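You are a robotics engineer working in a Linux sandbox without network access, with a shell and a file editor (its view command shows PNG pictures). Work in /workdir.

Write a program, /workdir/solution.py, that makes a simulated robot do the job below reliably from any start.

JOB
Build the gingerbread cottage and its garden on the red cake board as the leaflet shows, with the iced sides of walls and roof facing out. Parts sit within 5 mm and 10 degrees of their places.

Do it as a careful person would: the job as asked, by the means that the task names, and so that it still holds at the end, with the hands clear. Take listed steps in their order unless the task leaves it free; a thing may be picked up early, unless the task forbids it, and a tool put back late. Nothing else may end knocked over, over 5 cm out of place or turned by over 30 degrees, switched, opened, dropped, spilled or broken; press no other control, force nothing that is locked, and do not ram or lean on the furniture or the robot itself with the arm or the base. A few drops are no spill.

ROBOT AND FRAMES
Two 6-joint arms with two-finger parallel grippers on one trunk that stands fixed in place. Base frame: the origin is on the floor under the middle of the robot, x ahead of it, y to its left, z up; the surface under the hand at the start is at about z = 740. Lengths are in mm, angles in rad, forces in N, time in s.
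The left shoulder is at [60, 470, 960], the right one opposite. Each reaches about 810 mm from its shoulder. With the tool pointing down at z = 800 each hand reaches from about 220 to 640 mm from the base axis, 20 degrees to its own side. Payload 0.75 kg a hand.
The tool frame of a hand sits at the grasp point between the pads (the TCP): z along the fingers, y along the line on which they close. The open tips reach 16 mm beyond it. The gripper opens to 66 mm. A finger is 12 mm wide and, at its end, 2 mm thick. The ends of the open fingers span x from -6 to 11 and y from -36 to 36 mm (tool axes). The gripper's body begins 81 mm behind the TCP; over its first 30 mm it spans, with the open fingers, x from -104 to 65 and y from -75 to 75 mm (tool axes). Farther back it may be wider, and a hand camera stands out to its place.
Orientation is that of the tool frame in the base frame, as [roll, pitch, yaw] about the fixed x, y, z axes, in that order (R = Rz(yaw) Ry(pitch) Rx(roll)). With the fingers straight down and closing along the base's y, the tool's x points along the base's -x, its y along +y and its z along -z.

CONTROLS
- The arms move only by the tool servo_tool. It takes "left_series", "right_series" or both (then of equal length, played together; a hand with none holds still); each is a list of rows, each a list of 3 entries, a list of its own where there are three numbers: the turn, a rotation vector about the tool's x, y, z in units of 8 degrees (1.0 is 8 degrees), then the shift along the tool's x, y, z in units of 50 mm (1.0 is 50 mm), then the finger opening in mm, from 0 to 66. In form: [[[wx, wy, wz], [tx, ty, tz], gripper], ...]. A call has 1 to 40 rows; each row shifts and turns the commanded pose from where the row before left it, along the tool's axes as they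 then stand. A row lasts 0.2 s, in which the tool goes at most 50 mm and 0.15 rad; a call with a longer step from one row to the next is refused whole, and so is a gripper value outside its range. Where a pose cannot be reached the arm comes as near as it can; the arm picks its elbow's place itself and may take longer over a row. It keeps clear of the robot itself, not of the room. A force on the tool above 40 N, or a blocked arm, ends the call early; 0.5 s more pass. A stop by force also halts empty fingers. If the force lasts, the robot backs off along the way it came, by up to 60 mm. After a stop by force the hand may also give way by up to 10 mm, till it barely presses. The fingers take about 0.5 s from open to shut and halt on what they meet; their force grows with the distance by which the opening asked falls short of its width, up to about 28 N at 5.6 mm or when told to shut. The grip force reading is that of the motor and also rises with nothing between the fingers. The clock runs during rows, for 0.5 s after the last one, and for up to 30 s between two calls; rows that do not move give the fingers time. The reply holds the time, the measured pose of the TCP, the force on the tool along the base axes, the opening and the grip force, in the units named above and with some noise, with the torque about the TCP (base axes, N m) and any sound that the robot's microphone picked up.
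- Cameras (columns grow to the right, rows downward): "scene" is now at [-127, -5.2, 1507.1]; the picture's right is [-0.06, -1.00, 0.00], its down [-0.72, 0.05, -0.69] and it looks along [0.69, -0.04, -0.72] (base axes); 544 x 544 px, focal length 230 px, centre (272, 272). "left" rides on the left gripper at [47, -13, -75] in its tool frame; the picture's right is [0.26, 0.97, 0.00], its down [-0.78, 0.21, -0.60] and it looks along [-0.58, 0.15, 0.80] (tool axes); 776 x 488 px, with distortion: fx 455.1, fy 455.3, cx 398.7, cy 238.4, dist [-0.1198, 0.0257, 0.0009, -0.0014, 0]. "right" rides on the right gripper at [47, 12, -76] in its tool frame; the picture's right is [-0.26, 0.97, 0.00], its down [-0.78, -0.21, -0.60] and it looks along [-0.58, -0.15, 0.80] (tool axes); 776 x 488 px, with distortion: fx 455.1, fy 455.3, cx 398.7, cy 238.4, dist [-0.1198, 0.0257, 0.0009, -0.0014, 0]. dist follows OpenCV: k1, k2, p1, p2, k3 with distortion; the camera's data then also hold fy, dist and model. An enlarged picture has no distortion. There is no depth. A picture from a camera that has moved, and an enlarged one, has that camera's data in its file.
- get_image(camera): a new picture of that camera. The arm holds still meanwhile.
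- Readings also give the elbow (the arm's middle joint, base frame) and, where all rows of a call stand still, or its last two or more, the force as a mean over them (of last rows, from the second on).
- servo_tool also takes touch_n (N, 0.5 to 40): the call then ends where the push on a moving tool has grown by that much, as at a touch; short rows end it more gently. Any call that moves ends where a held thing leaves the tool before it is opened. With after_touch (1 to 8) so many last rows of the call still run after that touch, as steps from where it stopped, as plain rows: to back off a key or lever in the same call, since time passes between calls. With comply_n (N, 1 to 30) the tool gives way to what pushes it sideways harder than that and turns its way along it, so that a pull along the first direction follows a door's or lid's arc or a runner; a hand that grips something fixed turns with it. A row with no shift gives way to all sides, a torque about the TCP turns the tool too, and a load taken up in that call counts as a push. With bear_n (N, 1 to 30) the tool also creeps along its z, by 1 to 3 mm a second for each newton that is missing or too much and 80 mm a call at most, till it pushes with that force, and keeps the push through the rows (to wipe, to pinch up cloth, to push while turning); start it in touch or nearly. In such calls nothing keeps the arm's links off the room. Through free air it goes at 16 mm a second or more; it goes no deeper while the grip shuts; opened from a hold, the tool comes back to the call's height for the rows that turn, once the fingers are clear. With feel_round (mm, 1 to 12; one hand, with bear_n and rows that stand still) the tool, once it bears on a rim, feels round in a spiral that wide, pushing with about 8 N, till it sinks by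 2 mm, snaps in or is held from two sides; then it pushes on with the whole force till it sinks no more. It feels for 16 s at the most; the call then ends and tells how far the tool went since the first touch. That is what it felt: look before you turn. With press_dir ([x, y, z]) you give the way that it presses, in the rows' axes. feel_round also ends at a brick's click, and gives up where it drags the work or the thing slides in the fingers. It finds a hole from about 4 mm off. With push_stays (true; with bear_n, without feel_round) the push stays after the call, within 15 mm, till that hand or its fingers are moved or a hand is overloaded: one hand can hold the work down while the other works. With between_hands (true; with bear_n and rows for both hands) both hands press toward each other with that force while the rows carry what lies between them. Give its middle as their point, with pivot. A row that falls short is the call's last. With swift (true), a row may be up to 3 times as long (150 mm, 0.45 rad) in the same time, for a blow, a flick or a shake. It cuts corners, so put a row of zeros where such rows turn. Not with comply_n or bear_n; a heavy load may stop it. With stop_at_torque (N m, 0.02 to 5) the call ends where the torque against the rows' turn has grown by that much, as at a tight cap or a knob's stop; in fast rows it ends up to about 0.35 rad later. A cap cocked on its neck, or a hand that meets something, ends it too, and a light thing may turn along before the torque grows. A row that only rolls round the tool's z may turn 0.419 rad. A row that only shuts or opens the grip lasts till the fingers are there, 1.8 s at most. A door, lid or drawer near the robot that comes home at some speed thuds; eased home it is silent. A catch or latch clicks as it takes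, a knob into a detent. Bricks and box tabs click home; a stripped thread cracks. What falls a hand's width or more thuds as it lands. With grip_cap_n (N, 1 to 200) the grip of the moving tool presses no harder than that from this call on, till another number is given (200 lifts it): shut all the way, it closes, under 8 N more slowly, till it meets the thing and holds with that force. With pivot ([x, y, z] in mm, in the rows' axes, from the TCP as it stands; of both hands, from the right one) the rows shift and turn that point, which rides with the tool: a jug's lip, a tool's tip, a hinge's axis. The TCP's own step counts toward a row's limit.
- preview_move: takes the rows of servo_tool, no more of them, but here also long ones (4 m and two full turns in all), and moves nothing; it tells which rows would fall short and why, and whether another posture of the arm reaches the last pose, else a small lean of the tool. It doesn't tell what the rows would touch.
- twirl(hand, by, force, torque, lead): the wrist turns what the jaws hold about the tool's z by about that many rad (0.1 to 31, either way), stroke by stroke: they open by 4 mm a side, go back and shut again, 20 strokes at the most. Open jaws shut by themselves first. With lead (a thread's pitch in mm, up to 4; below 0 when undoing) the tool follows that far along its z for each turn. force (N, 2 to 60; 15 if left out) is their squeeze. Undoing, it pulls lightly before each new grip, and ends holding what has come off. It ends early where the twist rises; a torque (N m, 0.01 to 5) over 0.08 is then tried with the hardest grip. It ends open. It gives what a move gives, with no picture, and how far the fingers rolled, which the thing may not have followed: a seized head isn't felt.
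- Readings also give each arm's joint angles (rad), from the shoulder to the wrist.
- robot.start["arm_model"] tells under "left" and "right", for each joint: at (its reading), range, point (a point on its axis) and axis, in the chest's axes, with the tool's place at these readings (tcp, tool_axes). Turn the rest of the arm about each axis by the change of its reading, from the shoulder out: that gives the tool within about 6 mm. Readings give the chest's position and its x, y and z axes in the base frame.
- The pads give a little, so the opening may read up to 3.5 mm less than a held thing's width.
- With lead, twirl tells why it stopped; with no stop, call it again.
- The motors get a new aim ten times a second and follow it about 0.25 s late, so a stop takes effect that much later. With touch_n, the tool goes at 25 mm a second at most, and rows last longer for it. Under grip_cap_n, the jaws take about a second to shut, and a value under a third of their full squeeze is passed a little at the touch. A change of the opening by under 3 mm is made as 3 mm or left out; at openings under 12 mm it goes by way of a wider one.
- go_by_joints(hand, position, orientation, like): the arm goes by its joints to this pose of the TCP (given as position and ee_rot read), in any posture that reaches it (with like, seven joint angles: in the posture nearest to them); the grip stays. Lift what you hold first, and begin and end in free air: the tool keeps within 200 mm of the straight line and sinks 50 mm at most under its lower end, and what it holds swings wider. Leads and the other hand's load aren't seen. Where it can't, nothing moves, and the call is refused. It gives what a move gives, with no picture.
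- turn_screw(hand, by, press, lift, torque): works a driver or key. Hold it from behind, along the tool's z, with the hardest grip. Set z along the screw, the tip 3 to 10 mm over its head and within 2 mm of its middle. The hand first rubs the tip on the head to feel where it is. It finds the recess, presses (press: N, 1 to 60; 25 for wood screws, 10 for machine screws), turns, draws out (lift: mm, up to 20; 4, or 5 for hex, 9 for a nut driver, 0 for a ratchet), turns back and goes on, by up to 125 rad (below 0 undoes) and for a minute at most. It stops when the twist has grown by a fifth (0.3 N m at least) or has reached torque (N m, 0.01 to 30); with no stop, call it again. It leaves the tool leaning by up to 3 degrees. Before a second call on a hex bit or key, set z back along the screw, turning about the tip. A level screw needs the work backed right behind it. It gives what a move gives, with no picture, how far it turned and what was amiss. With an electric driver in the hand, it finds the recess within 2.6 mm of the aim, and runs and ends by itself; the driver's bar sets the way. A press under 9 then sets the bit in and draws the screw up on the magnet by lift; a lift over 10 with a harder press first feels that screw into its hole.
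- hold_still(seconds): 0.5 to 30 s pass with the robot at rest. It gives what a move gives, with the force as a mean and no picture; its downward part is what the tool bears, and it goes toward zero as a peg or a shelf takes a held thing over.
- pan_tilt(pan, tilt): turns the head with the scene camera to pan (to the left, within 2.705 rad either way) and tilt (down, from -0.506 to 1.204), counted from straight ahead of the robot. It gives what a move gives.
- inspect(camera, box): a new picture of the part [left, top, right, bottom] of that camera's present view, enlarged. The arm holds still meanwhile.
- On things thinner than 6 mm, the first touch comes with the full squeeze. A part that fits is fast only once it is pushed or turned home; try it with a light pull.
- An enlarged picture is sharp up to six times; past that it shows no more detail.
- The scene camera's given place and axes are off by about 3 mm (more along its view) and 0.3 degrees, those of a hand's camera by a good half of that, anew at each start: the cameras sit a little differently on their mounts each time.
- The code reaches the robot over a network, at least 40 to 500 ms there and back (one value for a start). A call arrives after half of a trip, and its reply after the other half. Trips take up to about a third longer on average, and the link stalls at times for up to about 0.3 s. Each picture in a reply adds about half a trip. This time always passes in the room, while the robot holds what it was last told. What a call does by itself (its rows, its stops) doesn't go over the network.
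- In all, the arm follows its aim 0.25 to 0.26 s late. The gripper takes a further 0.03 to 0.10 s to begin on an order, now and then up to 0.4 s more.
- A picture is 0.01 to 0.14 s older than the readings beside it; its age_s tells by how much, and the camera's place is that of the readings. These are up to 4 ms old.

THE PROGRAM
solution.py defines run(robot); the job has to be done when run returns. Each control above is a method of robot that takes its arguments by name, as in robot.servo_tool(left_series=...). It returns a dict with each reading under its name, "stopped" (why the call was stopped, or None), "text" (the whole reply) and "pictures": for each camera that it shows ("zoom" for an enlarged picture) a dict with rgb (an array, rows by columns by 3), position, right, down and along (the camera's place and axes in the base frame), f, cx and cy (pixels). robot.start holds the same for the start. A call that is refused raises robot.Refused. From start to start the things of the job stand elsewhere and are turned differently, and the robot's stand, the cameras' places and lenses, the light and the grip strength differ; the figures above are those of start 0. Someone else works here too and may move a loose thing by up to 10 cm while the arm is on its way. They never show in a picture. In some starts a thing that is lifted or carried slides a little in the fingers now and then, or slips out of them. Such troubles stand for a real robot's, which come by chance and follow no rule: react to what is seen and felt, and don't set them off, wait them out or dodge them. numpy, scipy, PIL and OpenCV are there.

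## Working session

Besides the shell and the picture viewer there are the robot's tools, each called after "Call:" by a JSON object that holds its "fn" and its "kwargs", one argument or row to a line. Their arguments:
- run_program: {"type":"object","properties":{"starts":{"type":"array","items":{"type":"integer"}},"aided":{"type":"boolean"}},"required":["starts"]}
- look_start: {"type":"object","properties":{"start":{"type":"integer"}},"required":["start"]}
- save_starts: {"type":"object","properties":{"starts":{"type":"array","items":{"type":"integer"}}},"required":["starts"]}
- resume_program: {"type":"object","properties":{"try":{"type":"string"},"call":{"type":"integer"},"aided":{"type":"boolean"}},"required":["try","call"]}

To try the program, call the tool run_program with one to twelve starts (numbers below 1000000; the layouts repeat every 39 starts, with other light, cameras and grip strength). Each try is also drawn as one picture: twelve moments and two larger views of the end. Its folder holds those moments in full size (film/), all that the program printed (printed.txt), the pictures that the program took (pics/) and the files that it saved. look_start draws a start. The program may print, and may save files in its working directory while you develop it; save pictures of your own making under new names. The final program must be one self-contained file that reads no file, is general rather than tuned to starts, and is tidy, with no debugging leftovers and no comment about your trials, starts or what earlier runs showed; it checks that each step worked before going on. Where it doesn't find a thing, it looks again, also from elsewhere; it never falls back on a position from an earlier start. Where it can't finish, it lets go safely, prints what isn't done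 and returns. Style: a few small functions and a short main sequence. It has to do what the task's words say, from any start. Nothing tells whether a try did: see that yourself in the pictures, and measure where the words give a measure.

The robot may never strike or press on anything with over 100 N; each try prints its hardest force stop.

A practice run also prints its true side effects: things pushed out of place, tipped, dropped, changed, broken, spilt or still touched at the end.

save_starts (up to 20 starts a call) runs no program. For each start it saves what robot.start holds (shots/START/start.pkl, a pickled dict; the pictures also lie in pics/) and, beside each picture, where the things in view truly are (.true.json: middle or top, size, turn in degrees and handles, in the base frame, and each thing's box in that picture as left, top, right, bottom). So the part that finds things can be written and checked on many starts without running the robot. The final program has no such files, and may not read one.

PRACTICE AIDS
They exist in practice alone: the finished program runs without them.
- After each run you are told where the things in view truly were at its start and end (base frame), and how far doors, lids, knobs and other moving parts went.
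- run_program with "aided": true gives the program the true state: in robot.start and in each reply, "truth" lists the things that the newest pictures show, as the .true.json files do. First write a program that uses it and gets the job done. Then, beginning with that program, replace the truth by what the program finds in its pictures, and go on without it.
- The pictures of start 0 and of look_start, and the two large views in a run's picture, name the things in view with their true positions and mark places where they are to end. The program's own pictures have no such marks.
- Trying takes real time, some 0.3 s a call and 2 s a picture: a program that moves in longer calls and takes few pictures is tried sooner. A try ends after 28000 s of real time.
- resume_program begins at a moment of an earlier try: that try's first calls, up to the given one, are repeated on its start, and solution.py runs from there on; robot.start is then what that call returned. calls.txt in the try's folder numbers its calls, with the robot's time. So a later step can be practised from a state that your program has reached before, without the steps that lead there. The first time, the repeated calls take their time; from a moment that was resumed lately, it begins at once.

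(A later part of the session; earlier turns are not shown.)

Call:
{"fn": "run_program", "kwargs": {
  "starts": [9,12,20,21,27,38],
  "aided": true
}}

```text
start 9: the program ran to its end; ended at 70 s after 42 calls; force stops 0; side effects: cottage back broken; picture: runs/007_start9/film.png
truly, at the start (base frame, mm): gingerbread side wall middle [290.0, 324.0, 785.0], turned -87.0 degrees; gingerbread side wall middle [344.0, 327.0, 785.0], turned -87.0 degrees; gingerbread door gable middle [506.0, 336.0, 807.0], turned -87.0 degrees; gingerbread window gable middle [560.0, 339.0, 807.0], turned -87.0 degrees; sugar door middle [309.0, 435.0, 773.0], turned 3.0 degrees; gingerbread roof panel middle [398.0, 330.0, 798.0], turned -87.0 degrees; gingerbread roof panel middle [452.0, 333.0, 798.0], turned -87.0 degrees; gingerbread chimney middle [384.0, 439.0, 771.0], turned -87.0 degrees; tree cookie middle [495.0, -150.0, 788.0], turned -90.0 degrees; tree cookie middle [495.0, -225.0, 788.0], turned -90.0 degrees; tree cookie middle [495.0, -300.0, 788.0], turned -90.0 degrees; lollipop middle [437.0, -146.0, 759.0], turned -72.0 degrees; lollipop middle [578.0, -212.0, 771.0], turned -63.0 degrees; gingerbread fence middle [365.0, -175.0, 770.0], turned -90.0 degrees; gingerbread fence middle [365.0, -275.0, 770.0], turned -90.0 degrees; gumdrop middle [389.0, -121.0, 762.0], turned -86.0 degrees
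truly, at the end (base frame, mm): gingerbread side wall middle [324.0, 321.0, 778.0], turned -87.0 degrees; gingerbread side wall middle [348.0, 327.0, 785.0], turned -87.0 degrees; gingerbread door gable middle [494.0, 336.0, 806.0], turned -87.0 degrees; gingerbread window gable middle [560.0, 339.0, 807.0], turned -86.0 degrees; sugar door middle [309.0, 435.0, 773.0], turned 3.0 degrees; gingerbread roof panel middle [400.0, 329.0, 798.0], turned -86.0 degrees; gingerbread roof panel middle [452.0, 333.0, 798.0], turned -87.0 degrees; gingerbread chimney middle [384.0, 439.0, 771.0], turned -87.0 degrees; tree cookie middle [495.0, -150.0, 788.0], turned -90.0 degrees; tree cookie middle [495.0, -225.0, 788.0], turned -90.0 degrees; tree cookie middle [495.0, -300.0, 788.0], turned -90.0 degrees; lollipop middle [437.0, -146.0, 759.0], turned -72.0 degrees; lollipop middle [578.0, -212.0, 771.0], turned -63.0 degrees; gingerbread fence middle [365.0, -175.0, 770.0], turned -90.0 degrees; gingerbread fence middle [365.0, -275.0, 770.0], turned -90.0 degrees; gumdrop middle [389.0, -121.0, 762.0], turned -86.0 degrees
1] F [-9.5, 1.9, -3.3] open 2.9 None
## back window gable [  0.5   0.4 -58.5] -84.0 1 open 2.9 32.9 [-9.5, 1.9, -3.3] None []
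 left t 49.1 meas-cmd [ 1.9  -2.    3.8  -0.56 -0.24  0.31] F [1.0, -0.6, 1.5] open 2.9 None
## over window gable [  1.1   0.  -58.8] -85.0 1 open 2.9 32.8 [1.0, -0.6, 1.5] None []
 left t 50.9 meas-cmd [ 3.1  -3.6  12.6  -0.65 -0.81 -0.08] F [-0.4, 0.1, 13.0] open 3.0 None
## in window gable [ -0.1   0.6 -58.6] -85.0 1 open 3.0 32.5 [-0.4, 0.1, 13.0] None []
##    [ 1.8  -0.3   6.4   0.14 -0.57  0.01]
 left t 52.1 meas-cmd [ 1.3  -4.8   4.5  -0.85 -0.25 -0.03] F [0.2, -1.1, 2.7] open 29.9 None
## open window gable [  0.7   1.8 -50.5] -86.0 0 open 29.9 0.1 [0.2, -1.1, 2.7] None []
 left t 53.5 meas-cmd [ -5.4   -2.8  -14.2   -0.38   1.79  -0.09] F [-0.4, -0.2, -2.7] open 29.9 None
 left t 55.2 meas-cmd [ 0.7   1.1  -2.2  -0.6   0.58 -0.09] F [5.4, -0.9, -0.1] open 29.9 None
 left t 56.8 meas-cmd [ 2.4  -1.7   5.4  -1.01 -0.49  0.03] F [1.6, 0.2, 2.2] open 29.9 None
## down roof panel [ -0.4  -1.3 -47.4] -87.0 0 open 29.9 0.0 [1.6, 0.2, 2.2] None []
 left t 58.0 meas-cmd [ 2.3  -1.9   4.6  -0.89 -0.54  0.14] F [1.2, 1.4, 6.5] open 3.8 None
## shut roof panel [  1.7  -1.1 -46.6] -87.0 0 open 3.8 33.3 [1.2, 1.4, 6.5] None []
 left t 60.1 meas-cmd [-3.8  -1.3  -7.2  -0.17  1.12 -0.21] F [0.7, 1.0, -3.2] open 3.7 None
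## up roof panel [  1.8   1.3 -46.8] -86.0 1 open 3.7 32.7 [0.7, 1.0, -3.2] None []
 left t 61.7 meas-cmd [-2.7   3.7   4.5  -0.17 -0.04 -0.2 ] F [-3.8, 3.3, -2.3] open 3.7 None
## away roof panel [  4.7   0.3 -46.5] -85.0 2 open 3.7 32.2 [-3.8, 3.3, -2.3] None []
 left t 63.3 meas-cmd [-1.   -0.7  -1.6  -0.19  0.37  0.2 ] F [3.9, -2.3, -1.1] open 3.7 None
## back roof panel [  2.    0.7 -46.4] -85.0 1 open 3.7 33.3 [3.9, -2.3, -1.1] None []
 left t 65.1 meas-cmd [ 1.2  -1.9   6.6  -0.66 -0.53  0.09] F [1.2, -0.6, 1.0] open 3.7 None
## over roof panel [  1.8  -1.1 -46.6] -86.0 1 open 3.7 32.3 [1.2, -0.6, 1.0] None []
 left t 66.8 meas-cmd [ 1.6  -2.7   6.6  -0.66 -0.47  0.2 ] F [0.3, -0.5, 1.7] open 3.7 None
## in roof panel [  1.4  -1.3 -46.6] -86.0 1 open 3.7 33.5 [0.3, -0.5, 1.7] None []
##    [-0.7  -0.8   2.    0.23  0.07  0.06]
 left t 68.0 meas-cmd [ 2.1  -2.9   6.1  -0.78 -0.53 -0.32] F [-0.7, -0.4, 1.3] open 29.8 None
## open roof panel [  1.9  -1.1 -48.1] -86.0 0 open 29.8 0.1 [-0.7, -0.4, 1.3] None []
 left t 69.4 meas-cmd [-1.4  -1.1  -6.2  -0.17  1.   -0.21] F [0.5, 0.5, -3.0] open 29.8 None
1798229710.2187364

start 12: the program ran to its end; ended at 64 s after 42 calls; force stops 0; side effects: none; picture: runs/007_start12/film.png
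truly, at the start (base frame, mm): gingerbread side wall middle [292.0, 281.0, 785.0], turned -84.0 degrees; gingerbread side wall middle [346.0, 286.0, 785.0], turned -84.0 degrees; gingerbread door gable middle [507.0, 303.0, 807.0], turned -84.0 degrees; gingerbread window gable middle [561.0, 309.0, 807.0], turned -84.0 degrees; sugar door middle [306.0, 393.0, 773.0], turned 6.0 degrees; gingerbread roof panel middle [400.0, 292.0, 798.0], turned -84.0 degrees; gingerbread roof panel middle [454.0, 298.0, 798.0], turned -84.0 degrees; gingerbread chimney middle [381.0, 401.0, 771.0], turned -84.0 degrees; tree cookie middle [495.0, -200.0, 788.0], turned -90.0 degrees; tree cookie middle [495.0, -275.0, 788.0], turned -90.0 degrees; tree cookie middle [495.0, -350.0, 788.0], turned -90.0 degrees; lollipop middle [406.0, -172.0, 759.0], turned 99.0 degrees; lollipop middle [542.0, -369.0, 759.0], turned -3.0 degrees; gingerbread fence middle [365.0, -225.0, 770.0], turned -90.0 degrees; gingerbread fence middle [365.0, -325.0, 770.0], turned -90.0 degrees; gumdrop middle [435.0, -244.0, 762.0], turned 103.0 degrees
truly, at the end (base frame, mm): gingerbread side wall middle [293.0, 280.0, 785.0], turned -84.0 degrees; gingerbread side wall middle [346.0, 286.0, 785.0], turned -84.0 degrees; gingerbread door gable middle [518.0, 304.0, 806.0], turned -84.0 degrees; gingerbread window gable middle [561.0, 308.0, 807.0], turned -83.0 degrees; sugar door middle [306.0, 393.0, 773.0], turned 6.0 degrees; gingerbread roof panel middle [401.0, 291.0, 808.0], turned -84.0 degrees; gingerbread roof panel middle [454.0, 298.0, 798.0], turned -84.0 degrees; gingerbread chimney middle [381.0, 401.0, 771.0], turned -84.0 degrees; tree cookie middle [495.0, -200.0, 788.0],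 turned -90.0 degrees; tree cookie middle [495.0, -275.0, 788.0], turned -90.0 degrees; tree cookie middle [495.0, -350.0, 788.0], turned -90.0 degrees; lollipop middle [406.0, -172.0, 759.0], turned 99.0 degrees; lollipop middle [542.0, -369.0, 759.0], turned -3.0 degrees; gingerbread fence middle [365.0, -225.0, 770.0], turned -90.0 degrees; gingerbread fence middle [365.0, -325.0, 770.0], turned -90.0 degrees; gumdrop middle [435.0, -244.0, 762.0], turned 103.0 degrees
0.58] F [-8.6, 3.3, -2.8] open 3.7 None
## back window gable [ -1.2  -1.4 -50.8] -82.0 2 open 3.7 27.6 [-8.6, 3.3, -2.8] None []
 left t 45.3 meas-cmd [ 2.4  -0.5   5.8  -0.66 -0.28  0.58] F [0.3, -0.9, 1.8] open 3.7 None
## over window gable [ -1.4  -2.5 -50.8] -82.0 1 open 3.7 27.8 [0.3, -0.9, 1.8] None []
 left t 46.9 meas-cmd [ 2.6  -5.3  10.3  -1.09 -1.13 -0.1 ] F [1.6, -2.1, 5.8] open 3.7 None
## in window gable [ -0.6   0.3 -50.3] -83.0 4 open 3.7 28.4 [1.6, -2.1, 5.8] None []
##    [ 1.9  -4.    5.2  -0.21 -0.71 -0.39]
 left t 48.4 meas-cmd [ 2.7  -5.6  10.1  -1.08 -1.24 -0.16] F [0.1, 0.0, 0.2] open 29.9 None
## open window gable [ -0.7   1.6 -56.1] -83.0 0 open 29.9 0.0 [0.1, 0.0, 0.2] None []
 left t 49.6 meas-cmd [ -4.2   -3.7  -12.8   -0.17   1.69  -0.28] F [0.5, -0.2, -2.5] open 29.9 None
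 left t 51.3 meas-cmd [ 0.5   0.    1.   -0.34  0.46  0.12] F [4.9, -1.4, -0.7] open 29.9 None
 left t 52.8 meas-cmd [ 0.7   0.7   5.9  -0.76 -0.46  0.41] F [0.1, 0.5, 1.7] open 29.9 None
## down roof panel [  1.3  -3.7 -47.9] -84.0 0 open 29.9 0.1 [0.1, 0.5, 1.7] None []
 left t 53.8 meas-cmd [ 1.3   0.6   4.9  -0.96 -0.77 -0.1 ] F [1.7, -0.4, 4.4] open 4.1 None
## shut roof panel [  0.7  -3.6 -46.9] -82.0 0 open 4.1 28.1 [1.7, -0.4, 4.4] None []
 left t 55.9 meas-cmd [-1.9   1.5  -7.2  -0.01  1.19  0.01] F [0.5, 0.2, -3.5] open 4.1 None
## up roof panel [ -2.1  -4.5 -46.8] -82.0 2 open 4.1 28.2 [0.5, 0.2, -3.5] None []
 left t 57.3 meas-cmd [ 0.1   0.9   2.7  -0.18  0.07  0.  ] F [-2.6, 3.8, -1.4] open 4.1 None
## away roof panel [ -1.1  -1.9 -46.7] -82.0 1 open 4.1 27.7 [-2.6, 3.8, -1.4] None []
 left t 58.7 meas-cmd [-0.2  -3.9  -3.8  -0.17  0.48  0.46] F [5.3, -2.8, -0.9] open 4.1 None
## back roof panel [ -0.8  -4.1 -47.2] -82.0 2 open 4.1 28.2 [5.3, -2.8, -0.9] None []
 left t 60.4 meas-cmd [ 1.9  -4.1   6.6  -0.76 -0.46  0.41] F [0.1, -0.2, 2.1] open 4.1 None
## over roof panel [  0.1  -3.9 -46.6] -81.0 1 open 4.1 27.7 [0.1, -0.2, 2.1] None []
 left t 62.0 meas-cmd [10.5  -2.8  23.6  -1.74 -2.53  0.73] F [-2.6, 3.5, 24.7] open 5.1 None
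## in roof panel [ -4.5  -4.2 -46.6] -81.0 7 open 5.1 27.7 [-2.6, 3.5, 24.7] None []
##    [ 9.2  -3.4  18.7  -0.79 -1.76  0.85]
 left t 63.1 meas-cmd [ 3.8  -1.3   7.5  -0.74 -0.58  0.52] F [0.7, 0.0, 1.4] open 29.9 None
## open roof panel [  7.2  -5.7 -30.5] -81.0 12 open 29.9 0.0 [0.7, 0.0, 1.4] None []
 left t 64.3 meas-cmd [-2.5   0.3  -4.9  -0.01  1.13  0.29] F [-0.5, -0.5, -3.0] open 29.9 None
1798229703.566967

start 20: the program ran to its end; ended at 73 s after 42 calls; force stops 0; side effects: none; picture: runs/007_start20/film.png
truly, at the start (base frame, mm): gingerbread side wall middle [342.0, 321.0, 785.0], turned -81.0 degrees; gingerbread side wall middle [396.0, 330.0, 785.0], turned -81.0 degrees; gingerbread door gable middle [556.0, 354.0, 807.0], turned -81.0 degrees; gingerbread window gable middle [609.0, 362.0, 807.0], turned -81.0 degrees; sugar door middle [351.0, 434.0, 773.0], turned 9.0 degrees; gingerbread roof panel middle [449.0, 338.0, 798.0], turned -81.0 degrees; gingerbread roof panel middle [503.0, 346.0, 798.0], turned -81.0 degrees; gingerbread chimney middle [425.0, 445.0, 771.0], turned -81.0 degrees; tree cookie middle [551.0, -173.0, 788.0], turned -98.0 degrees; tree cookie middle [540.0, -247.0, 788.0], turned -98.0 degrees; tree cookie middle [529.0, -321.0, 788.0], turned -98.0 degrees; lollipop middle [456.0, -150.0, 759.0], turned 40.0 degrees; lollipop middle [323.0, -284.0, 759.0], turned 156.0 degrees; gingerbread fence middle [418.0, -179.0, 770.0], turned -98.0 degrees; gingerbread fence middle [404.0, -277.0, 770.0], turned -98.0 degrees; gumdrop middle [413.0, -113.0, 762.0], turned -45.0 degrees
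truly, at the end (base frame, mm): gingerbread side wall middle [343.0, 321.0, 785.0], turned -81.0 degrees; gingerbread side wall middle [396.0, 330.0, 785.0], turned -81.0 degrees; gingerbread door gable middle [556.0, 354.0, 807.0], turned -82.0 degrees; gingerbread window gable middle [609.0, 363.0, 807.0], turned -82.0 degrees; sugar door middle [351.0, 434.0, 773.0], turned 9.0 degrees; gingerbread roof panel middle [451.0, 337.0, 798.0], turned -81.0 degrees; gingerbread roof panel middle [503.0, 346.0, 798.0], turned -81.0 degrees; gingerbread chimney middle [425.0, 445.0, 771.0], turned -81.0 degrees; tree cookie middle [551.0, -173.0, 788.0], turned -98.0 degrees; tree cookie middle [540.0, -247.0, 788.0], turned -98.0 degrees; tree cookie middle [529.0, -321.0, 788.0], turned -98.0 degrees; lollipop middle [456.0, -150.0, 759.0], turned 40.0 degrees; lollipop middle [323.0, -284.0, 759.0], turned 156.0 degrees; gingerbread fence middle [418.0, -179.0, 770.0], turned -98.0 degrees; gingerbread fence middle [404.0, -277.0, 770.0], turned -98.0 degrees; gumdrop middle [413.0, -113.0, 762.0], turned -45.0 degrees
] F [-10.6, 1.1, -4.1] open 4.2 None
## back window gable [  0.2  -1.2 -47. ] -83.0 0 open 4.2 14.4 [-10.6, 1.1, -4.1] None []
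 left t 51.4 meas-cmd [ 2.4   0.    1.9  -0.18  0.01  0.5 ] F [3.3, -0.4, 1.7] open 4.2 None
## over window gable [  0.6  -2.  -46.9] -82.0 0 open 4.2 14.1 [3.3, -0.4, 1.7] None []
 left t 53.1 meas-cmd [ 2.3  -0.4   4.9  -0.34 -0.38  0.5 ] F [0.4, -0.7, 2.4] open 4.2 None
## in window gable [ -0.3  -1.6 -47.9] -82.0 0 open 4.2 13.8 [0.4, -0.7, 2.4] None []
##    [ 0.9   1.6   3.3   0.05 -0.29  0.29]
 left t 54.2 meas-cmd [ 1.9  -0.8   2.6  -0.53 -0.29  0.33] F [3.5, -1.4, 1.6] open 30.2 None
## open window gable [  0.1  -1.2 -48.6] -82.0 0 open 30.2 0.0 [3.5, -1.4, 1.6] None []
 left t 55.5 meas-cmd [ -1.6   -0.8  -13.8   -0.14   1.58   0.1 ] F [-0.3, 1.0, -2.3] open 30.2 None
 left t 57.2 meas-cmd [ 2.6  -1.2  -2.7  -0.34  0.33  0.04] F [6.0, -0.8, -0.4] open 30.2 None
 left t 58.7 meas-cmd [ 2.6  -0.4   8.   -0.6  -0.59  0.22] F [0.4, 0.6, 2.1] open 30.2 None
## down roof panel [ -0.6  -2.6 -50. ] -81.0 0 open 30.2 0.1 [0.4, 0.6, 2.1] None []
 left t 61.3 meas-cmd [ 3.   -0.2   7.2  -0.51 -0.81  0.22] F [0.1, -0.1, 4.3] open 4.5 None
## shut roof panel [  0.   -3.8 -49.2] -82.0 0 open 4.5 14.4 [0.1, -0.1, 4.3] None []
 left t 63.4 meas-cmd [-2.1   1.1  -7.5   0.22  1.17  0.1 ] F [0.0, 0.1, -3.5] open 4.5 None
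## up roof panel [ -0.9  -5.1 -49.5] -83.0 0 open 4.5 14.2 [0.0, 0.1, -3.5] None []
 left t 64.9 meas-cmd [-1.    4.9   1.9   0.35 -0.04 -0.07] F [-3.7, 3.1, -2.4] open 4.5 None
## away roof panel [ -2.   -4.9 -48.9] -83.0 0 open 4.5 13.6 [-3.7, 3.1, -2.4] None []
 left t 66.4 meas-cmd [-2.9   0.3  -1.1   0.23  0.36  0.33] F [-3.6, 0.8, -2.4] open 4.5 None
## back roof panel [ -0.1  -5.3 -48.9] -82.0 1 open 4.5 13.8 [-3.6, 0.8, -2.4] None []
 left t 68.0 meas-cmd [ 0.8  -0.9   6.   -0.17 -0.76  0.04] F [1.5, -0.6, 1.9] open 4.5 None
## over roof panel [  1.2  -4.1 -49. ] -82.0 2 open 4.5 13.9 [1.5, -0.6, 1.9] None []
 left t 69.8 meas-cmd [ 3.8  -0.3   7.1  -0.27 -0.83  0.27] F [1.3, 0.2, 3.4] open 4.5 None
## in roof panel [  0.2  -3.7 -49.1] -82.0 0 open 4.5 13.5 [1.3, 0.2, 3.4] None []
##    [ 0.8  -0.1  -0.1   0.24 -0.02  0.06]
 left t 71.3 meas-cmd [ 3.4  -0.4   7.1  -0.17 -0.76  0.27] F [-0.6, 0.3, -0.1] open 29.5 None
## open roof panel [  0.6  -3.6 -49.1] -81.0 0 open 29.5 0.1 [-0.6, 0.3, -0.1] None []
 left t 72.6 meas-cmd [-4.3   1.3  -7.2   0.03  0.91  0.33] F [-0.2, -0.7, -1.9] open 29.5 None
1798229708.1416597

start 21: the program ran to its end; ended at 73 s after 42 calls; force stops 0; side effects: none; picture: runs/007_start21/film.png
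truly, at the start (base frame, mm): gingerbread side wall middle [294.0, 338.0, 785.0], turned -94.0 degrees; gingerbread side wall middle [348.0, 334.0, 785.0], turned -94.0 degrees; gingerbread door gable middle [509.0, 324.0, 807.0], turned -94.0 degrees; gingerbread window gable middle [563.0, 320.0, 807.0], turned -94.0 degrees; sugar door middle [326.0, 446.0, 773.0], turned -4.0 degrees; gingerbread roof panel middle [402.0, 331.0, 798.0], turned -94.0 degrees; gingerbread roof panel middle [456.0, 327.0, 798.0], turned -94.0 degrees; gingerbread chimney middle [379.0, 446.0, 771.0], turned 176.0 degrees; tree cookie middle [495.0, -150.0, 788.0], turned -90.0 degrees; tree cookie middle [495.0, -225.0, 788.0], turned -90.0 degrees; tree cookie middle [495.0, -300.0, 788.0], turned -90.0 degrees; lollipop middle [452.0, -164.0, 759.0], turned 31.0 degrees; lollipop middle [528.0, -215.0, 759.0], turned 155.0 degrees; gingerbread fence middle [365.0, -175.0, 770.0], turned -90.0 degrees; gingerbread fence middle [365.0, -275.0, 770.0], turned -90.0 degrees; gumdrop middle [260.0, -88.0, 749.0], turned -131.0 degrees
truly, at the end (base frame, mm): gingerbread side wall middle [294.0, 338.0, 785.0], turned -94.0 degrees; gingerbread side wall middle [348.0, 334.0, 785.0], turned -94.0 degrees; gingerbread door gable middle [477.0, 326.0, 803.0], turned -94.0 degrees; gingerbread window gable middle [569.0, 325.0, 819.0], turned -94.0 degrees; sugar door middle [326.0, 446.0, 773.0], turned -4.0 degrees; gingerbread roof panel middle [393.0, 331.0, 797.0], turned -94.0 degrees; gingerbread roof panel middle [449.0, 328.0, 798.0], turned -94.0 degrees; gingerbread chimney middle [379.0, 446.0, 771.0], turned 176.0 degrees; tree cookie middle [495.0, -150.0, 788.0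], turned -90.0 degrees; tree cookie middle [495.0, -225.0, 788.0], turned -90.0 degrees; tree cookie middle [495.0, -300.0, 788.0], turned -90.0 degrees; lollipop middle [452.0, -164.0, 759.0], turned 31.0 degrees; lollipop middle [528.0, -215.0, 759.0], turned 155.0 degrees; gingerbread fence middle [365.0, -175.0, 770.0], turned -90.0 degrees; gingerbread fence middle [365.0, -275.0, 770.0], turned -90.0 degrees; gumdrop middle [260.0, -88.0, 749.0], turned -131.0 degrees
  0.49] F [-9.0, 2.5, -2.2] open 4.3 None
## back window gable [  3.7   2.9 -48.5] -93.0 2 open 4.3 13.2 [-9.0, 2.5, -2.2] None []
 left t 51.7 meas-cmd [ 2.8  -0.6   3.9  -0.69  0.01  0.49] F [1.1, 0.7, 1.2] open 4.3 None
## over window gable [  3.2   2.6 -47.9] -94.0 3 open 4.3 13.9 [1.1, 0.7, 1.2] None []
 left t 53.5 meas-cmd [ 5.8  -0.7  13.7  -0.88 -1.12  0.5 ] F [0.9, 1.1, 13.0] open 4.6 None
## in window gable [  2.2   2.7 -47.7] -94.0 0 open 4.6 14.0 [0.9, 1.1, 13.0] None []
##    [ 5.    4.4  11.8  -0.08 -1.14  0.59]
 left t 54.6 meas-cmd [ 2.3  -0.5   3.3  -0.68  0.14  0.49] F [0.6, 1.0, 2.0] open 29.7 None
## open window gable [  5.7   2.5 -37.3] -94.0 0 open 29.7 0.0 [0.6, 1.0, 2.0] None []
 left t 55.9 meas-cmd [ -0.6    0.4  -15.4   -0.15   2.     0.37] F [0.7, -0.3, -2.2] open 29.7 None
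 left t 57.6 meas-cmd [ 2.6  -1.1  -1.3  -0.47  0.64 -0.03] F [4.7, -1.1, -1.1] open 29.7 None
 left t 59.1 meas-cmd [ 3.7  -1.5   6.1  -0.71 -0.33  0.21] F [1.0, 0.4, 2.3] open 29.7 None
## down roof panel [ -1.7  -1.5 -48.1] -94.0 0 open 29.7 0.0 [1.0, 0.4, 2.3] None []
 left t 61.0 meas-cmd [ 2.6  -2.1   4.1  -0.6  -0.34  0.32] F [0.6, 0.6, 6.0] open 4.3 None
## shut roof panel [  0.4  -0.9 -46.1] -94.0 0 open 4.3 30.5 [0.6, 0.6, 6.0] None []
 left t 63.1 meas-cmd [-2.7  -0.7  -7.4  -0.32  1.2   0.2 ] F [0.5, -1.0, -4.4] open 4.0 None
## up roof panel [  2.7   0.7 -46.6] -94.0 1 open 4.0 12.4 [0.5, -1.0, -4.4] None []
 left t 64.6 meas-cmd [-0.8   0.6   0.5  -0.39  0.12  0.09] F [-4.6, 3.3, -2.2] open 4.0 None
## away roof panel [  3.8  -2.6 -46.5] -94.0 3 open 4.0 12.5 [-4.6, 3.3, -2.2] None []
 left t 66.1 meas-cmd [ 1.3  -3.4  -0.7  -0.36  0.63  0.49] F [4.5, -2.1, -1.0] open 4.0 None
## back roof panel [  2.7   0.4 -47.3] -94.0 2 open 4.0 12.8 [4.5, -2.1, -1.0] None []
 left t 67.9 meas-cmd [ 1.7  -3.8   6.5  -0.83 -0.32  0.32] F [0.2, -0.9, 1.9] open 4.0 None
## over roof panel [  2.3  -1.2 -46.5] -95.0 3 open 4.0 13.3 [0.2, -0.9, 1.9] None []
 left t 70.1 meas-cmd [11.8  -4.6  19.8  -1.6  -2.63  0.64] F [-0.9, 2.4, 20.1] open 5.9 None
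## in roof panel [ -1.8  -1.4 -41.8] -95.0 4 open 5.9 14.8 [-0.9, 2.4, 20.1] None []
##    [ 9.2  -2.5  15.7  -1.   -2.29  0.33]
 left t 71.2 meas-cmd [ 3.3  -2.    6.1  -0.6  -0.45  0.5 ] F [0.2, -0.4, 1.2] open 29.7 None
## open roof panel [  8.7  -4.  -28.1] -95.0 7 open 29.7 0.0 [0.2, -0.4, 1.2] None []
 left t 72.5 meas-cmd [-3.8   0.1  -5.9  -0.15  1.14  0.32] F [1.0, 1.1, -2.2] open 29.7 None
1798229729.4186091

start 27: the program ran to its end; ended at 78 s after 42 calls; force stops 0; side effects: none; picture: runs/007_start27/film.png
truly, at the start (base frame, mm): gingerbread side wall middle [342.0, 343.0, 785.0], turned -92.0 degrees; gingerbread side wall middle [396.0, 341.0, 785.0], turned -92.0 degrees; gingerbread door gable middle [557.0, 335.0, 807.0], turned -92.0 degrees; gingerbread window gable middle [611.0, 333.0, 807.0], turned -92.0 degrees; sugar door middle [371.0, 452.0, 773.0], turned -2.0 degrees; gingerbread roof panel middle [450.0, 339.0, 798.0], turned -92.0 degrees; gingerbread roof panel middle [504.0, 337.0, 798.0], turned -92.0 degrees; gingerbread chimney middle [446.0, 450.0, 771.0], turned -92.0 degrees; tree cookie middle [535.0, -158.0, 788.0], turned -88.0 degrees; tree cookie middle [537.0, -233.0, 788.0], turned -88.0 degrees; tree cookie middle [539.0, -308.0, 788.0], turned -88.0 degrees; lollipop middle [422.0, -118.0, 754.0], turned -57.0 degrees; lollipop middle [500.0, -277.0, 759.0], turned -47.0 degrees; gingerbread fence middle [406.0, -186.0, 770.0], turned -88.0 degrees; gingerbread fence middle [409.0, -286.0, 770.0], turned -88.0 degrees; gumdrop middle [461.0, -134.0, 762.0], turned 145.0 degrees
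truly, at the end (base frame, mm): gingerbread side wall middle [345.0, 343.0, 785.0], turned -92.0 degrees; gingerbread side wall middle [396.0, 341.0, 785.0], turned -92.0 degrees; gingerbread door gable middle [557.0, 334.0, 807.0], turned -92.0 degrees; gingerbread window gable middle [611.0, 333.0, 807.0], turned -92.0 degrees; sugar door middle [371.0, 452.0, 773.0], turned -2.0 degrees; gingerbread roof panel middle [442.0, 341.0, 807.0], turned -94.0 degrees; gingerbread roof panel middle [504.0, 337.0, 798.0], turned -92.0 degrees; gingerbread chimney middle [446.0, 450.0, 771.0], turned -92.0 degrees; tree cookie middle [535.0, -158.0, 788.0], turned -88.0 degrees; tree cookie middle [537.0, -233.0, 788.0], turned -88.0 degrees; tree cookie middle [539.0, -308.0, 788.0], turned -88.0 degrees; lollipop middle [422.0, -118.0, 754.0], turned -57.0 degrees; lollipop middle [500.0, -277.0, 759.0], turned -47.0 degrees; gingerbread fence middle [406.0, -186.0, 770.0], turned -88.0 degrees; gingerbread fence middle [409.0, -286.0, 770.0], turned -88.0 degrees; gumdrop middle [461.0, -134.0, 762.0], turned 145.0 degrees
F [-5.7, 2.4, -1.6] open 5.2 None
## back window gable [  1.3   0.5 -44.3] -93.0 1 open 5.2 8.8 [-5.7, 2.4, -1.6] None []
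 left t 55.5 meas-cmd [-0.9  -0.7  -6.2  -0.39  0.39  0.1 ] F [5.4, -0.4, 0.3] open 5.2 None
## over window gable [  0.9   0.7 -44.8] -94.0 1 open 5.2 8.8 [5.4, -0.4, 0.3] None []
 left t 57.3 meas-cmd [-0.4  -6.2   0.8  -0.82 -0.58 -0.18] F [1.5, -0.8, 2.0] open 5.2 None
## in window gable [  1.4   2.2 -43.8] -93.0 3 open 5.2 8.5 [1.5, -0.8, 2.0] None []
##    [ 1.1  -2.7   1.8  -0.26 -0.92 -0.05]
 left t 58.5 meas-cmd [-2.   -5.3  -2.7  -0.57  0.04 -0.19] F [-5.2, 1.4, 0.3] open 30.3 None
## open window gable [  4.    2.3 -43.3] -92.0 1 open 30.3 0.0 [-5.2, 1.4, 0.3] None []
 left t 59.9 meas-cmd [ -3.5   -4.4  -19.9   -0.16   1.82  -0.31] F [0.6, -0.4, -2.4] open 30.3 None
 left t 61.7 meas-cmd [ 0.8   0.5  -9.2  -0.38  0.73  0.1 ] F [5.7, -1.9, -1.1] open 30.3 None
 left t 63.3 meas-cmd [ 0.8   0.    1.3  -0.7  -0.47  0.22] F [1.8, 0.1, 2.3] open 30.3 None
## down roof panel [  1.2  -3.  -43.3] -92.0 0 open 30.3 0.1 [1.8, 0.1, 2.3] None []
 left t 66.1 meas-cmd [ 0.   -0.5  -1.8  -0.7  -0.47  0.22] F [0.3, 0.8, 2.9] open 5.2 None
## shut roof panel [  1.   -2.5 -40.2] -93.0 1 open 5.2 8.7 [0.3, 0.8, 2.9] None []
 left t 68.3 meas-cmd [ -3.8    0.7  -13.8   -0.36   1.19   0.09] F [-0.3, -0.8, -3.8] open 5.2 None
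## up roof panel [  0.8  -1.7 -40.2] -94.0 1 open 5.2 9.1 [-0.3, -0.8, -3.8] None []
 left t 69.9 meas-cmd [-3.1   1.9  -4.2  -0.4  -0.01 -0.42] F [-4.6, 2.5, -2.8] open 5.2 None
## away roof panel [  2.1  -2.9 -40.8] -94.0 2 open 5.2 8.8 [-4.6, 2.5, -2.8] None []
 left t 71.5 meas-cmd [-4.5  -1.   -8.7  -0.27  0.62 -0.02] F [-2.6, 0.7, -1.6] open 5.2 None
## back roof panel [  1.5  -2.  -40.3] -94.0 1 open 5.2 8.6 [-2.6, 0.7, -1.6] None []
 left t 73.3 meas-cmd [ 0.7  -3.5  -0.2  -0.7  -0.47 -0.01] F [0.9, -0.3, 1.3] open 5.2 None
## over roof panel [  1.3  -2.5 -39.8] -95.0 2 open 5.2 8.8 [0.9, -0.3, 1.3] None []
 left t 75.7 meas-cmd [ 4.2  -4.2   7.3  -1.02 -1.38  0.11] F [-0.2, -0.5, 11.0] open 5.9 None
## in roof panel [ -0.2  -1.8 -29.3] -95.0 1 open 5.9 7.8 [-0.2, -0.5, 11.0] None []
##    [ 4.2  -3.7   9.1  -0.32 -0.91 -0.1 ]
 left t 76.8 meas-cmd [ 1.2  -3.   -0.1  -0.83 -0.75  0.1 ] F [1.0, 0.3, 2.3] open 29.6 None
## open roof panel [ -7.2  -2.  -22.9] -95.0 12 open 29.6 0.0 [1.0, 0.3, 2.3] None []
 left t 78.2 meas-cmd [ -4.6   -0.6  -13.    -0.25   1.02   0.1 ] F [0.1, 0.8, -3.2] open 29.6 None
1798229717.06763

start 38: the program ran to its end; ended at 73 s after 42 calls; force stops 0; side effects: cottage side on the floor; picture: runs/007_start38/film.png
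truly, at the start (base frame, mm): gingerbread side wall middle [290.0, 330.0, 785.0], turned -90.0 degrees; gingerbread side wall middle [344.0, 330.0, 785.0], turned -90.0 degrees; gingerbread door gable middle [506.0, 330.0, 807.0], turned -90.0 degrees; gingerbread window gable middle [560.0, 330.0, 807.0], turned -90.0 degrees; sugar door middle [315.0, 440.0, 773.0], turned 0.0 degrees; gingerbread roof panel middle [398.0, 330.0, 798.0], turned -90.0 degrees; gingerbread roof panel middle [452.0, 330.0, 798.0], turned -90.0 degrees; gingerbread chimney middle [390.0, 440.0, 771.0], turned -90.0 degrees; tree cookie middle [472.0, -150.0, 788.0], turned -92.0 degrees; tree cookie middle [469.0, -225.0, 788.0], turned -92.0 degrees; tree cookie middle [467.0, -300.0, 788.0], turned -92.0 degrees; lollipop middle [399.0, -92.0, 747.0], turned -66.0 degrees; lollipop middle [402.0, -295.0, 759.0], turned 66.0 degrees; gingerbread fence middle [341.0, -170.0, 770.0], turned -92.0 degrees; gingerbread fence middle [338.0, -270.0, 770.0], turned -92.0 degrees; gumdrop middle [382.0, -159.0, 762.0], turned -69.0 degrees
truly, at the end (base frame, mm): gingerbread side wall middle [321.0, -282.0, 3.0], turned -124.0 degrees; gingerbread side wall middle [344.0, 330.0, 785.0], turned -90.0 degrees; gingerbread door gable middle [495.0, 329.0, 812.0], turned -89.0 degrees; gingerbread window gable middle [554.0, 330.0, 807.0], turned -90.0 degrees; sugar door middle [315.0, 440.0, 773.0], turned 0.0 degrees; gingerbread roof panel middle [398.0, 330.0, 798.0], turned -89.0 degrees; gingerbread roof panel middle [452.0, 330.0, 798.0], turned -90.0 degrees; gingerbread chimney middle [390.0, 440.0, 771.0], turned -90.0 degrees; tree cookie middle [472.0, -150.0, 788.0],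 turned -92.0 degrees; tree cookie middle [469.0, -225.0, 788.0], turned -92.0 degrees; tree cookie middle [467.0, -300.0, 788.0], turned -92.0 degrees; lollipop middle [399.0, -92.0, 747.0], turned -66.0 degrees; lollipop middle [402.0, -295.0, 759.0], turned 66.0 degrees; gingerbread fence middle [341.0, -170.0, 770.0], turned -92.0 degrees; gingerbread fence middle [338.0, -270.0, 770.0], turned -92.0 degrees; gumdrop middle [382.0, -159.0, 762.0], turned -69.0 degrees
5 ] F [-9.5, 2.4, -2.7] open 4.2 None
## back window gable [ -1.4  -0.7 -48.7] -87.0 2 open 4.2 19.2 [-9.5, 2.4, -2.7] None []
 left t 51.3 meas-cmd [ 1.6  -0.4   3.6  -0.69  0.14  0.62] F [1.2, -0.1, 1.8] open 4.2 None
## over window gable [ -1.6  -0.6 -48.6] -87.0 2 open 4.2 19.4 [1.2, -0.1, 1.8] None []
 left t 53.1 meas-cmd [ 4.8  -2.7  13.8  -1.08 -0.9   0.51] F [1.5, -0.2, 11.2] open 4.5 None
## in window gable [ -1.8   0.7 -47.8] -86.0 3 open 4.5 20.1 [1.5, -0.2, 11.2] None []
##    [ 2.6   0.2  11.1  -0.23 -0.63  0.41]
 left t 54.3 meas-cmd [ 1.9  -2.    3.6  -0.92 -0.27  0.51] F [0.9, 0.0, 1.8] open 30.4 None
## open window gable [ -5.9  -1.  -49.6] -90.0 7 open 30.4 0.1 [0.9, 0.0, 1.8] None []
 left t 55.6 meas-cmd [ -2.5   -0.8  -14.6   -0.29   1.98   0.27] F [-0.4, -0.7, -2.1] open 30.4 None
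 left t 57.4 meas-cmd [ 2.1  -0.8  -2.3  -0.57  0.61 -0.13] F [4.8, -1.6, -0.7] open 30.4 None
 left t 58.9 meas-cmd [ 2.5  -0.8   4.6  -0.8  -0.44  0.11] F [2.2, -0.4, 1.8] open 30.4 None
## down roof panel [ -0.5  -2.2 -46.6] -90.0 0 open 30.4 0.1 [2.2, -0.4, 1.8] None []
 left t 60.8 meas-cmd [ 2.3  -1.3   3.2  -0.92 -0.49  0.11] F [0.8, 1.2, 3.7] open 4.8 None
## shut roof panel [ -0.3  -1.7 -45.2] -88.0 0 open 4.8 21.4 [0.8, 1.2, 3.7] None []
 left t 63.0 meas-cmd [-2.5   0.5  -7.   -0.29  1.52 -0.07] F [0.5, 0.4, -3.4] open 4.5 None
## up roof panel [ -2.5  -3.5 -46. ] -88.0 3 open 4.5 20.7 [0.5, 0.4, -3.4] None []
 left t 64.5 meas-cmd [-2.1   2.9   0.2  -0.4   0.38 -0.18] F [-3.0, 4.0, -2.0] open 4.5 None
## away roof panel [ -1.9  -0.9 -46.2] -88.0 2 open 4.5 20.2 [-3.0, 4.0, -2.0] None []
 left t 66.1 meas-cmd [ 0.2  -0.9  -1.9  -0.52  0.72  0.39] F [4.2, -1.9, -1.4] open 4.5 None
## back roof panel [ -2.2  -3.1 -46.1] -87.0 2 open 4.5 20.8 [4.2, -1.9, -1.4] None []
 left t 67.8 meas-cmd [ 2.1  -2.    4.6  -0.92 -0.21  0.39] F [0.8, -1.1, 0.6] open 4.5 None
## over roof panel [ -1.1  -3.  -45.6] -86.0 1 open 4.5 20.0 [0.8, -1.1, 0.6] None []
 left t 70.1 meas-cmd [ 3.8   0.5   4.8  -0.57 -0.49 -0.01] F [-1.3, 2.3, 3.4] open 4.5 None
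## in roof panel [ -0.8  -2.5 -44.8] -88.0 2 open 4.5 17.6 [-1.3, 2.3, 3.4] None []
##    [ 1.5   1.8   1.6   0.34  0.   -0.11]
 left t 71.2 meas-cmd [ 1.9  -1.3   3.   -0.8   0.02  0.22] F [-2.3, 0.9, 1.4] open 29.4 None
## open roof panel [  0.1  -1.7 -45. ] -89.0 0 open 29.4 0.0 [-2.3, 0.9, 1.4] None []
 left t 72.6 meas-cmd [-2.9   0.1  -7.1  -0.4   1.52 -0.02] F [-0.4, 0.2, -2.8] open 29.4 None
1798229732.4963233
```

```bash
cd /workdir; for d in $(ls -d runs/* | tail -6); do echo $d; head -1 $d/printed.txt; tail -1 $d/printed.txt; done;  d=$(ls -d runs/* | tail -1); grep "##" $d/printed.txt | cut -c1-130
```

```text
runs/007_start12
cap 200 1798229624.1969812
1798229703.566967
runs/007_start20
cap 14 1798229625.0159607
1798229708.1416597
runs/007_start21
cap 14 1798229651.0745084
1798229729.4186091
runs/007_start27
cap 8 1798229625.1478276
1798229717.06763
runs/007_start38
cap 20 1798229648.763516
1798229732.4963233
runs/007_start9
cap 200 1798229624.0625288
1798229710.2187364
## down side wall [ -3.9  -0.8 -35.4] -87.0 0 open 30.0 0.1 [0.8, 0.7, 2.6] None []
## shut side wall [  0.7  -1.2 -33.7] -87.0 1 open 3.4 33.0 [-1.0, -0.2, 9.3] None []
## up side wall [  3.    2.7 -33.3] -86.0 1 open 2.9 32.8 [-0.1, -0.4, -4.3] None []
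## away side wall [  5.7  -0.1 -33.6] -86.0 2 open 2.9 33.0 [-2.5, 4.1, -1.5] None []
## back side wall [  4.    1.6 -33.4] -85.0 1 open 2.9 33.2 [3.1, -2.8, -0.3] None []
## over side wall [  2.3  -0.4 -33.4] -86.0 1 open 2.9 32.7 [0.7, -0.3, 1.4] None []
## in side wall [  1.2  -1.1 -32.4] -86.0 1 open 3.4 32.9 [-5.9, 7.0, 34.5] None []
##    [ 4.5  -2.1  10.7  -0.95 -1.66  0.2 ]
## open side wall [  9.4   0.  -32.5] -86.0 10 open 29.9 0.1 [-0.2, -0.1, -0.2] None []
## down door gable [  2.    2.8 -51. ] -87.0 0 open 29.9 0.1 [0.4, -0.7, 1.9] None []
## shut door gable [  0.8   2.6 -50.6] -87.0 1 open 4.3 33.1 [0.7, -0.2, 4.1] None []
## up door gable [ -0.7   2.  -65.9] -85.0 2 open 3.6 33.1 [0.8, 0.0, -3.9] None []
## away door gable [  2.4   2.4 -66.8] -85.0 3 open 3.6 33.1 [-5.9, 3.3, -2.7] None []
## back door gable [  1.2   1.5 -66.7] -84.0 2 open 3.6 32.8 [-8.2, 1.5, -2.4] None []
## over door gable [  1.7   0.7 -66.7] -86.0 3 open 3.6 32.3 [0.0, 0.3, 1.0] None []
## in door gable [ -2.    2.9 -63.9] -86.0 3 open 3.8 33.2 [0.1, -0.3, 17.8] None []
##    [ 6.8   0.7  13.3  -0.21 -1.5  -0.2 ]
## open door gable [  7.    2.5 -50. ] -87.0 8 open 29.8 0.0 [1.0, -1.0, 2.1] None []
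## down window gable [  1.5   0.8 -52.8] -87.0 0 open 29.8 0.1 [0.5, 0.6, 2.0] None []
## shut window gable [  0.7   0.3 -52.2] -86.0 0 open 3.2 32.8 [4.1, -0.5, 5.4] None []
## up window gable [ -0.8   0.3 -52.1] -85.0 1 open 2.9 33.0 [1.0, -1.2, -3.1] None []
## away window gable [  0.9   1.7 -52.5] -85.0 0 open 2.9 33.1 [8.5, -5.2, -0.4] None []
## back window gable [  0.5   0.4 -58.5] -84.0 1 open 2.9 32.9 [-9.5, 1.9, -3.3] None []
## over window gable [  1.1   0.  -58.8] -85.0 1 open 2.9 32.8 [1.0, -0.6, 1.5] None []
## in window gable [ -0.1   0.6 -58.6] -85.0 1 open 3.0 32.5 [-0.4, 0.1, 13.0] None []
##    [ 1.8  -0.3   6.4   0.14 -0.57  0.01]
## open window gable [  0.7   1.8 -50.5] -86.0 0 open 29.9 0.1 [0.2, -1.1, 2.7] None []
## down roof panel [ -0.4  -1.3 -47.4] -87.0 0 open 29.9 0.0 [1.6, 0.2, 2.2] None []
## shut roof panel [  1.7  -1.1 -46.6] -87.0 0 open 3.8 33.3 [1.2, 1.4, 6.5] None []
## up roof panel [  1.8   1.3 -46.8] -86.0 1 open 3.7 32.7 [0.7, 1.0, -3.2] None []
## away roof panel [  4.7   0.3 -46.5] -85.0 2 open 3.7 32.2 [-3.8, 3.3, -2.3] None []
## back roof panel [  2.    0.7 -46.4] -85.0 1 open 3.7 33.3 [3.9, -2.3, -1.1] None []
## over roof panel [  1.8  -1.1 -46.6] -86.0 1 open 3.7 32.3 [1.2, -0.6, 1.0] None []
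## in roof panel [  1.4  -1.3 -46.6] -86.0 1 open 3.7 33.5 [0.3, -0.5, 1.7] None []
##    [-0.7  -0.8   2.    0.23  0.07  0.06]
## open roof panel [  1.9  -1.1 -48.1] -86.0 0 open 29.8 0.1 [-0.7, -0.4, 1.3] None []
```

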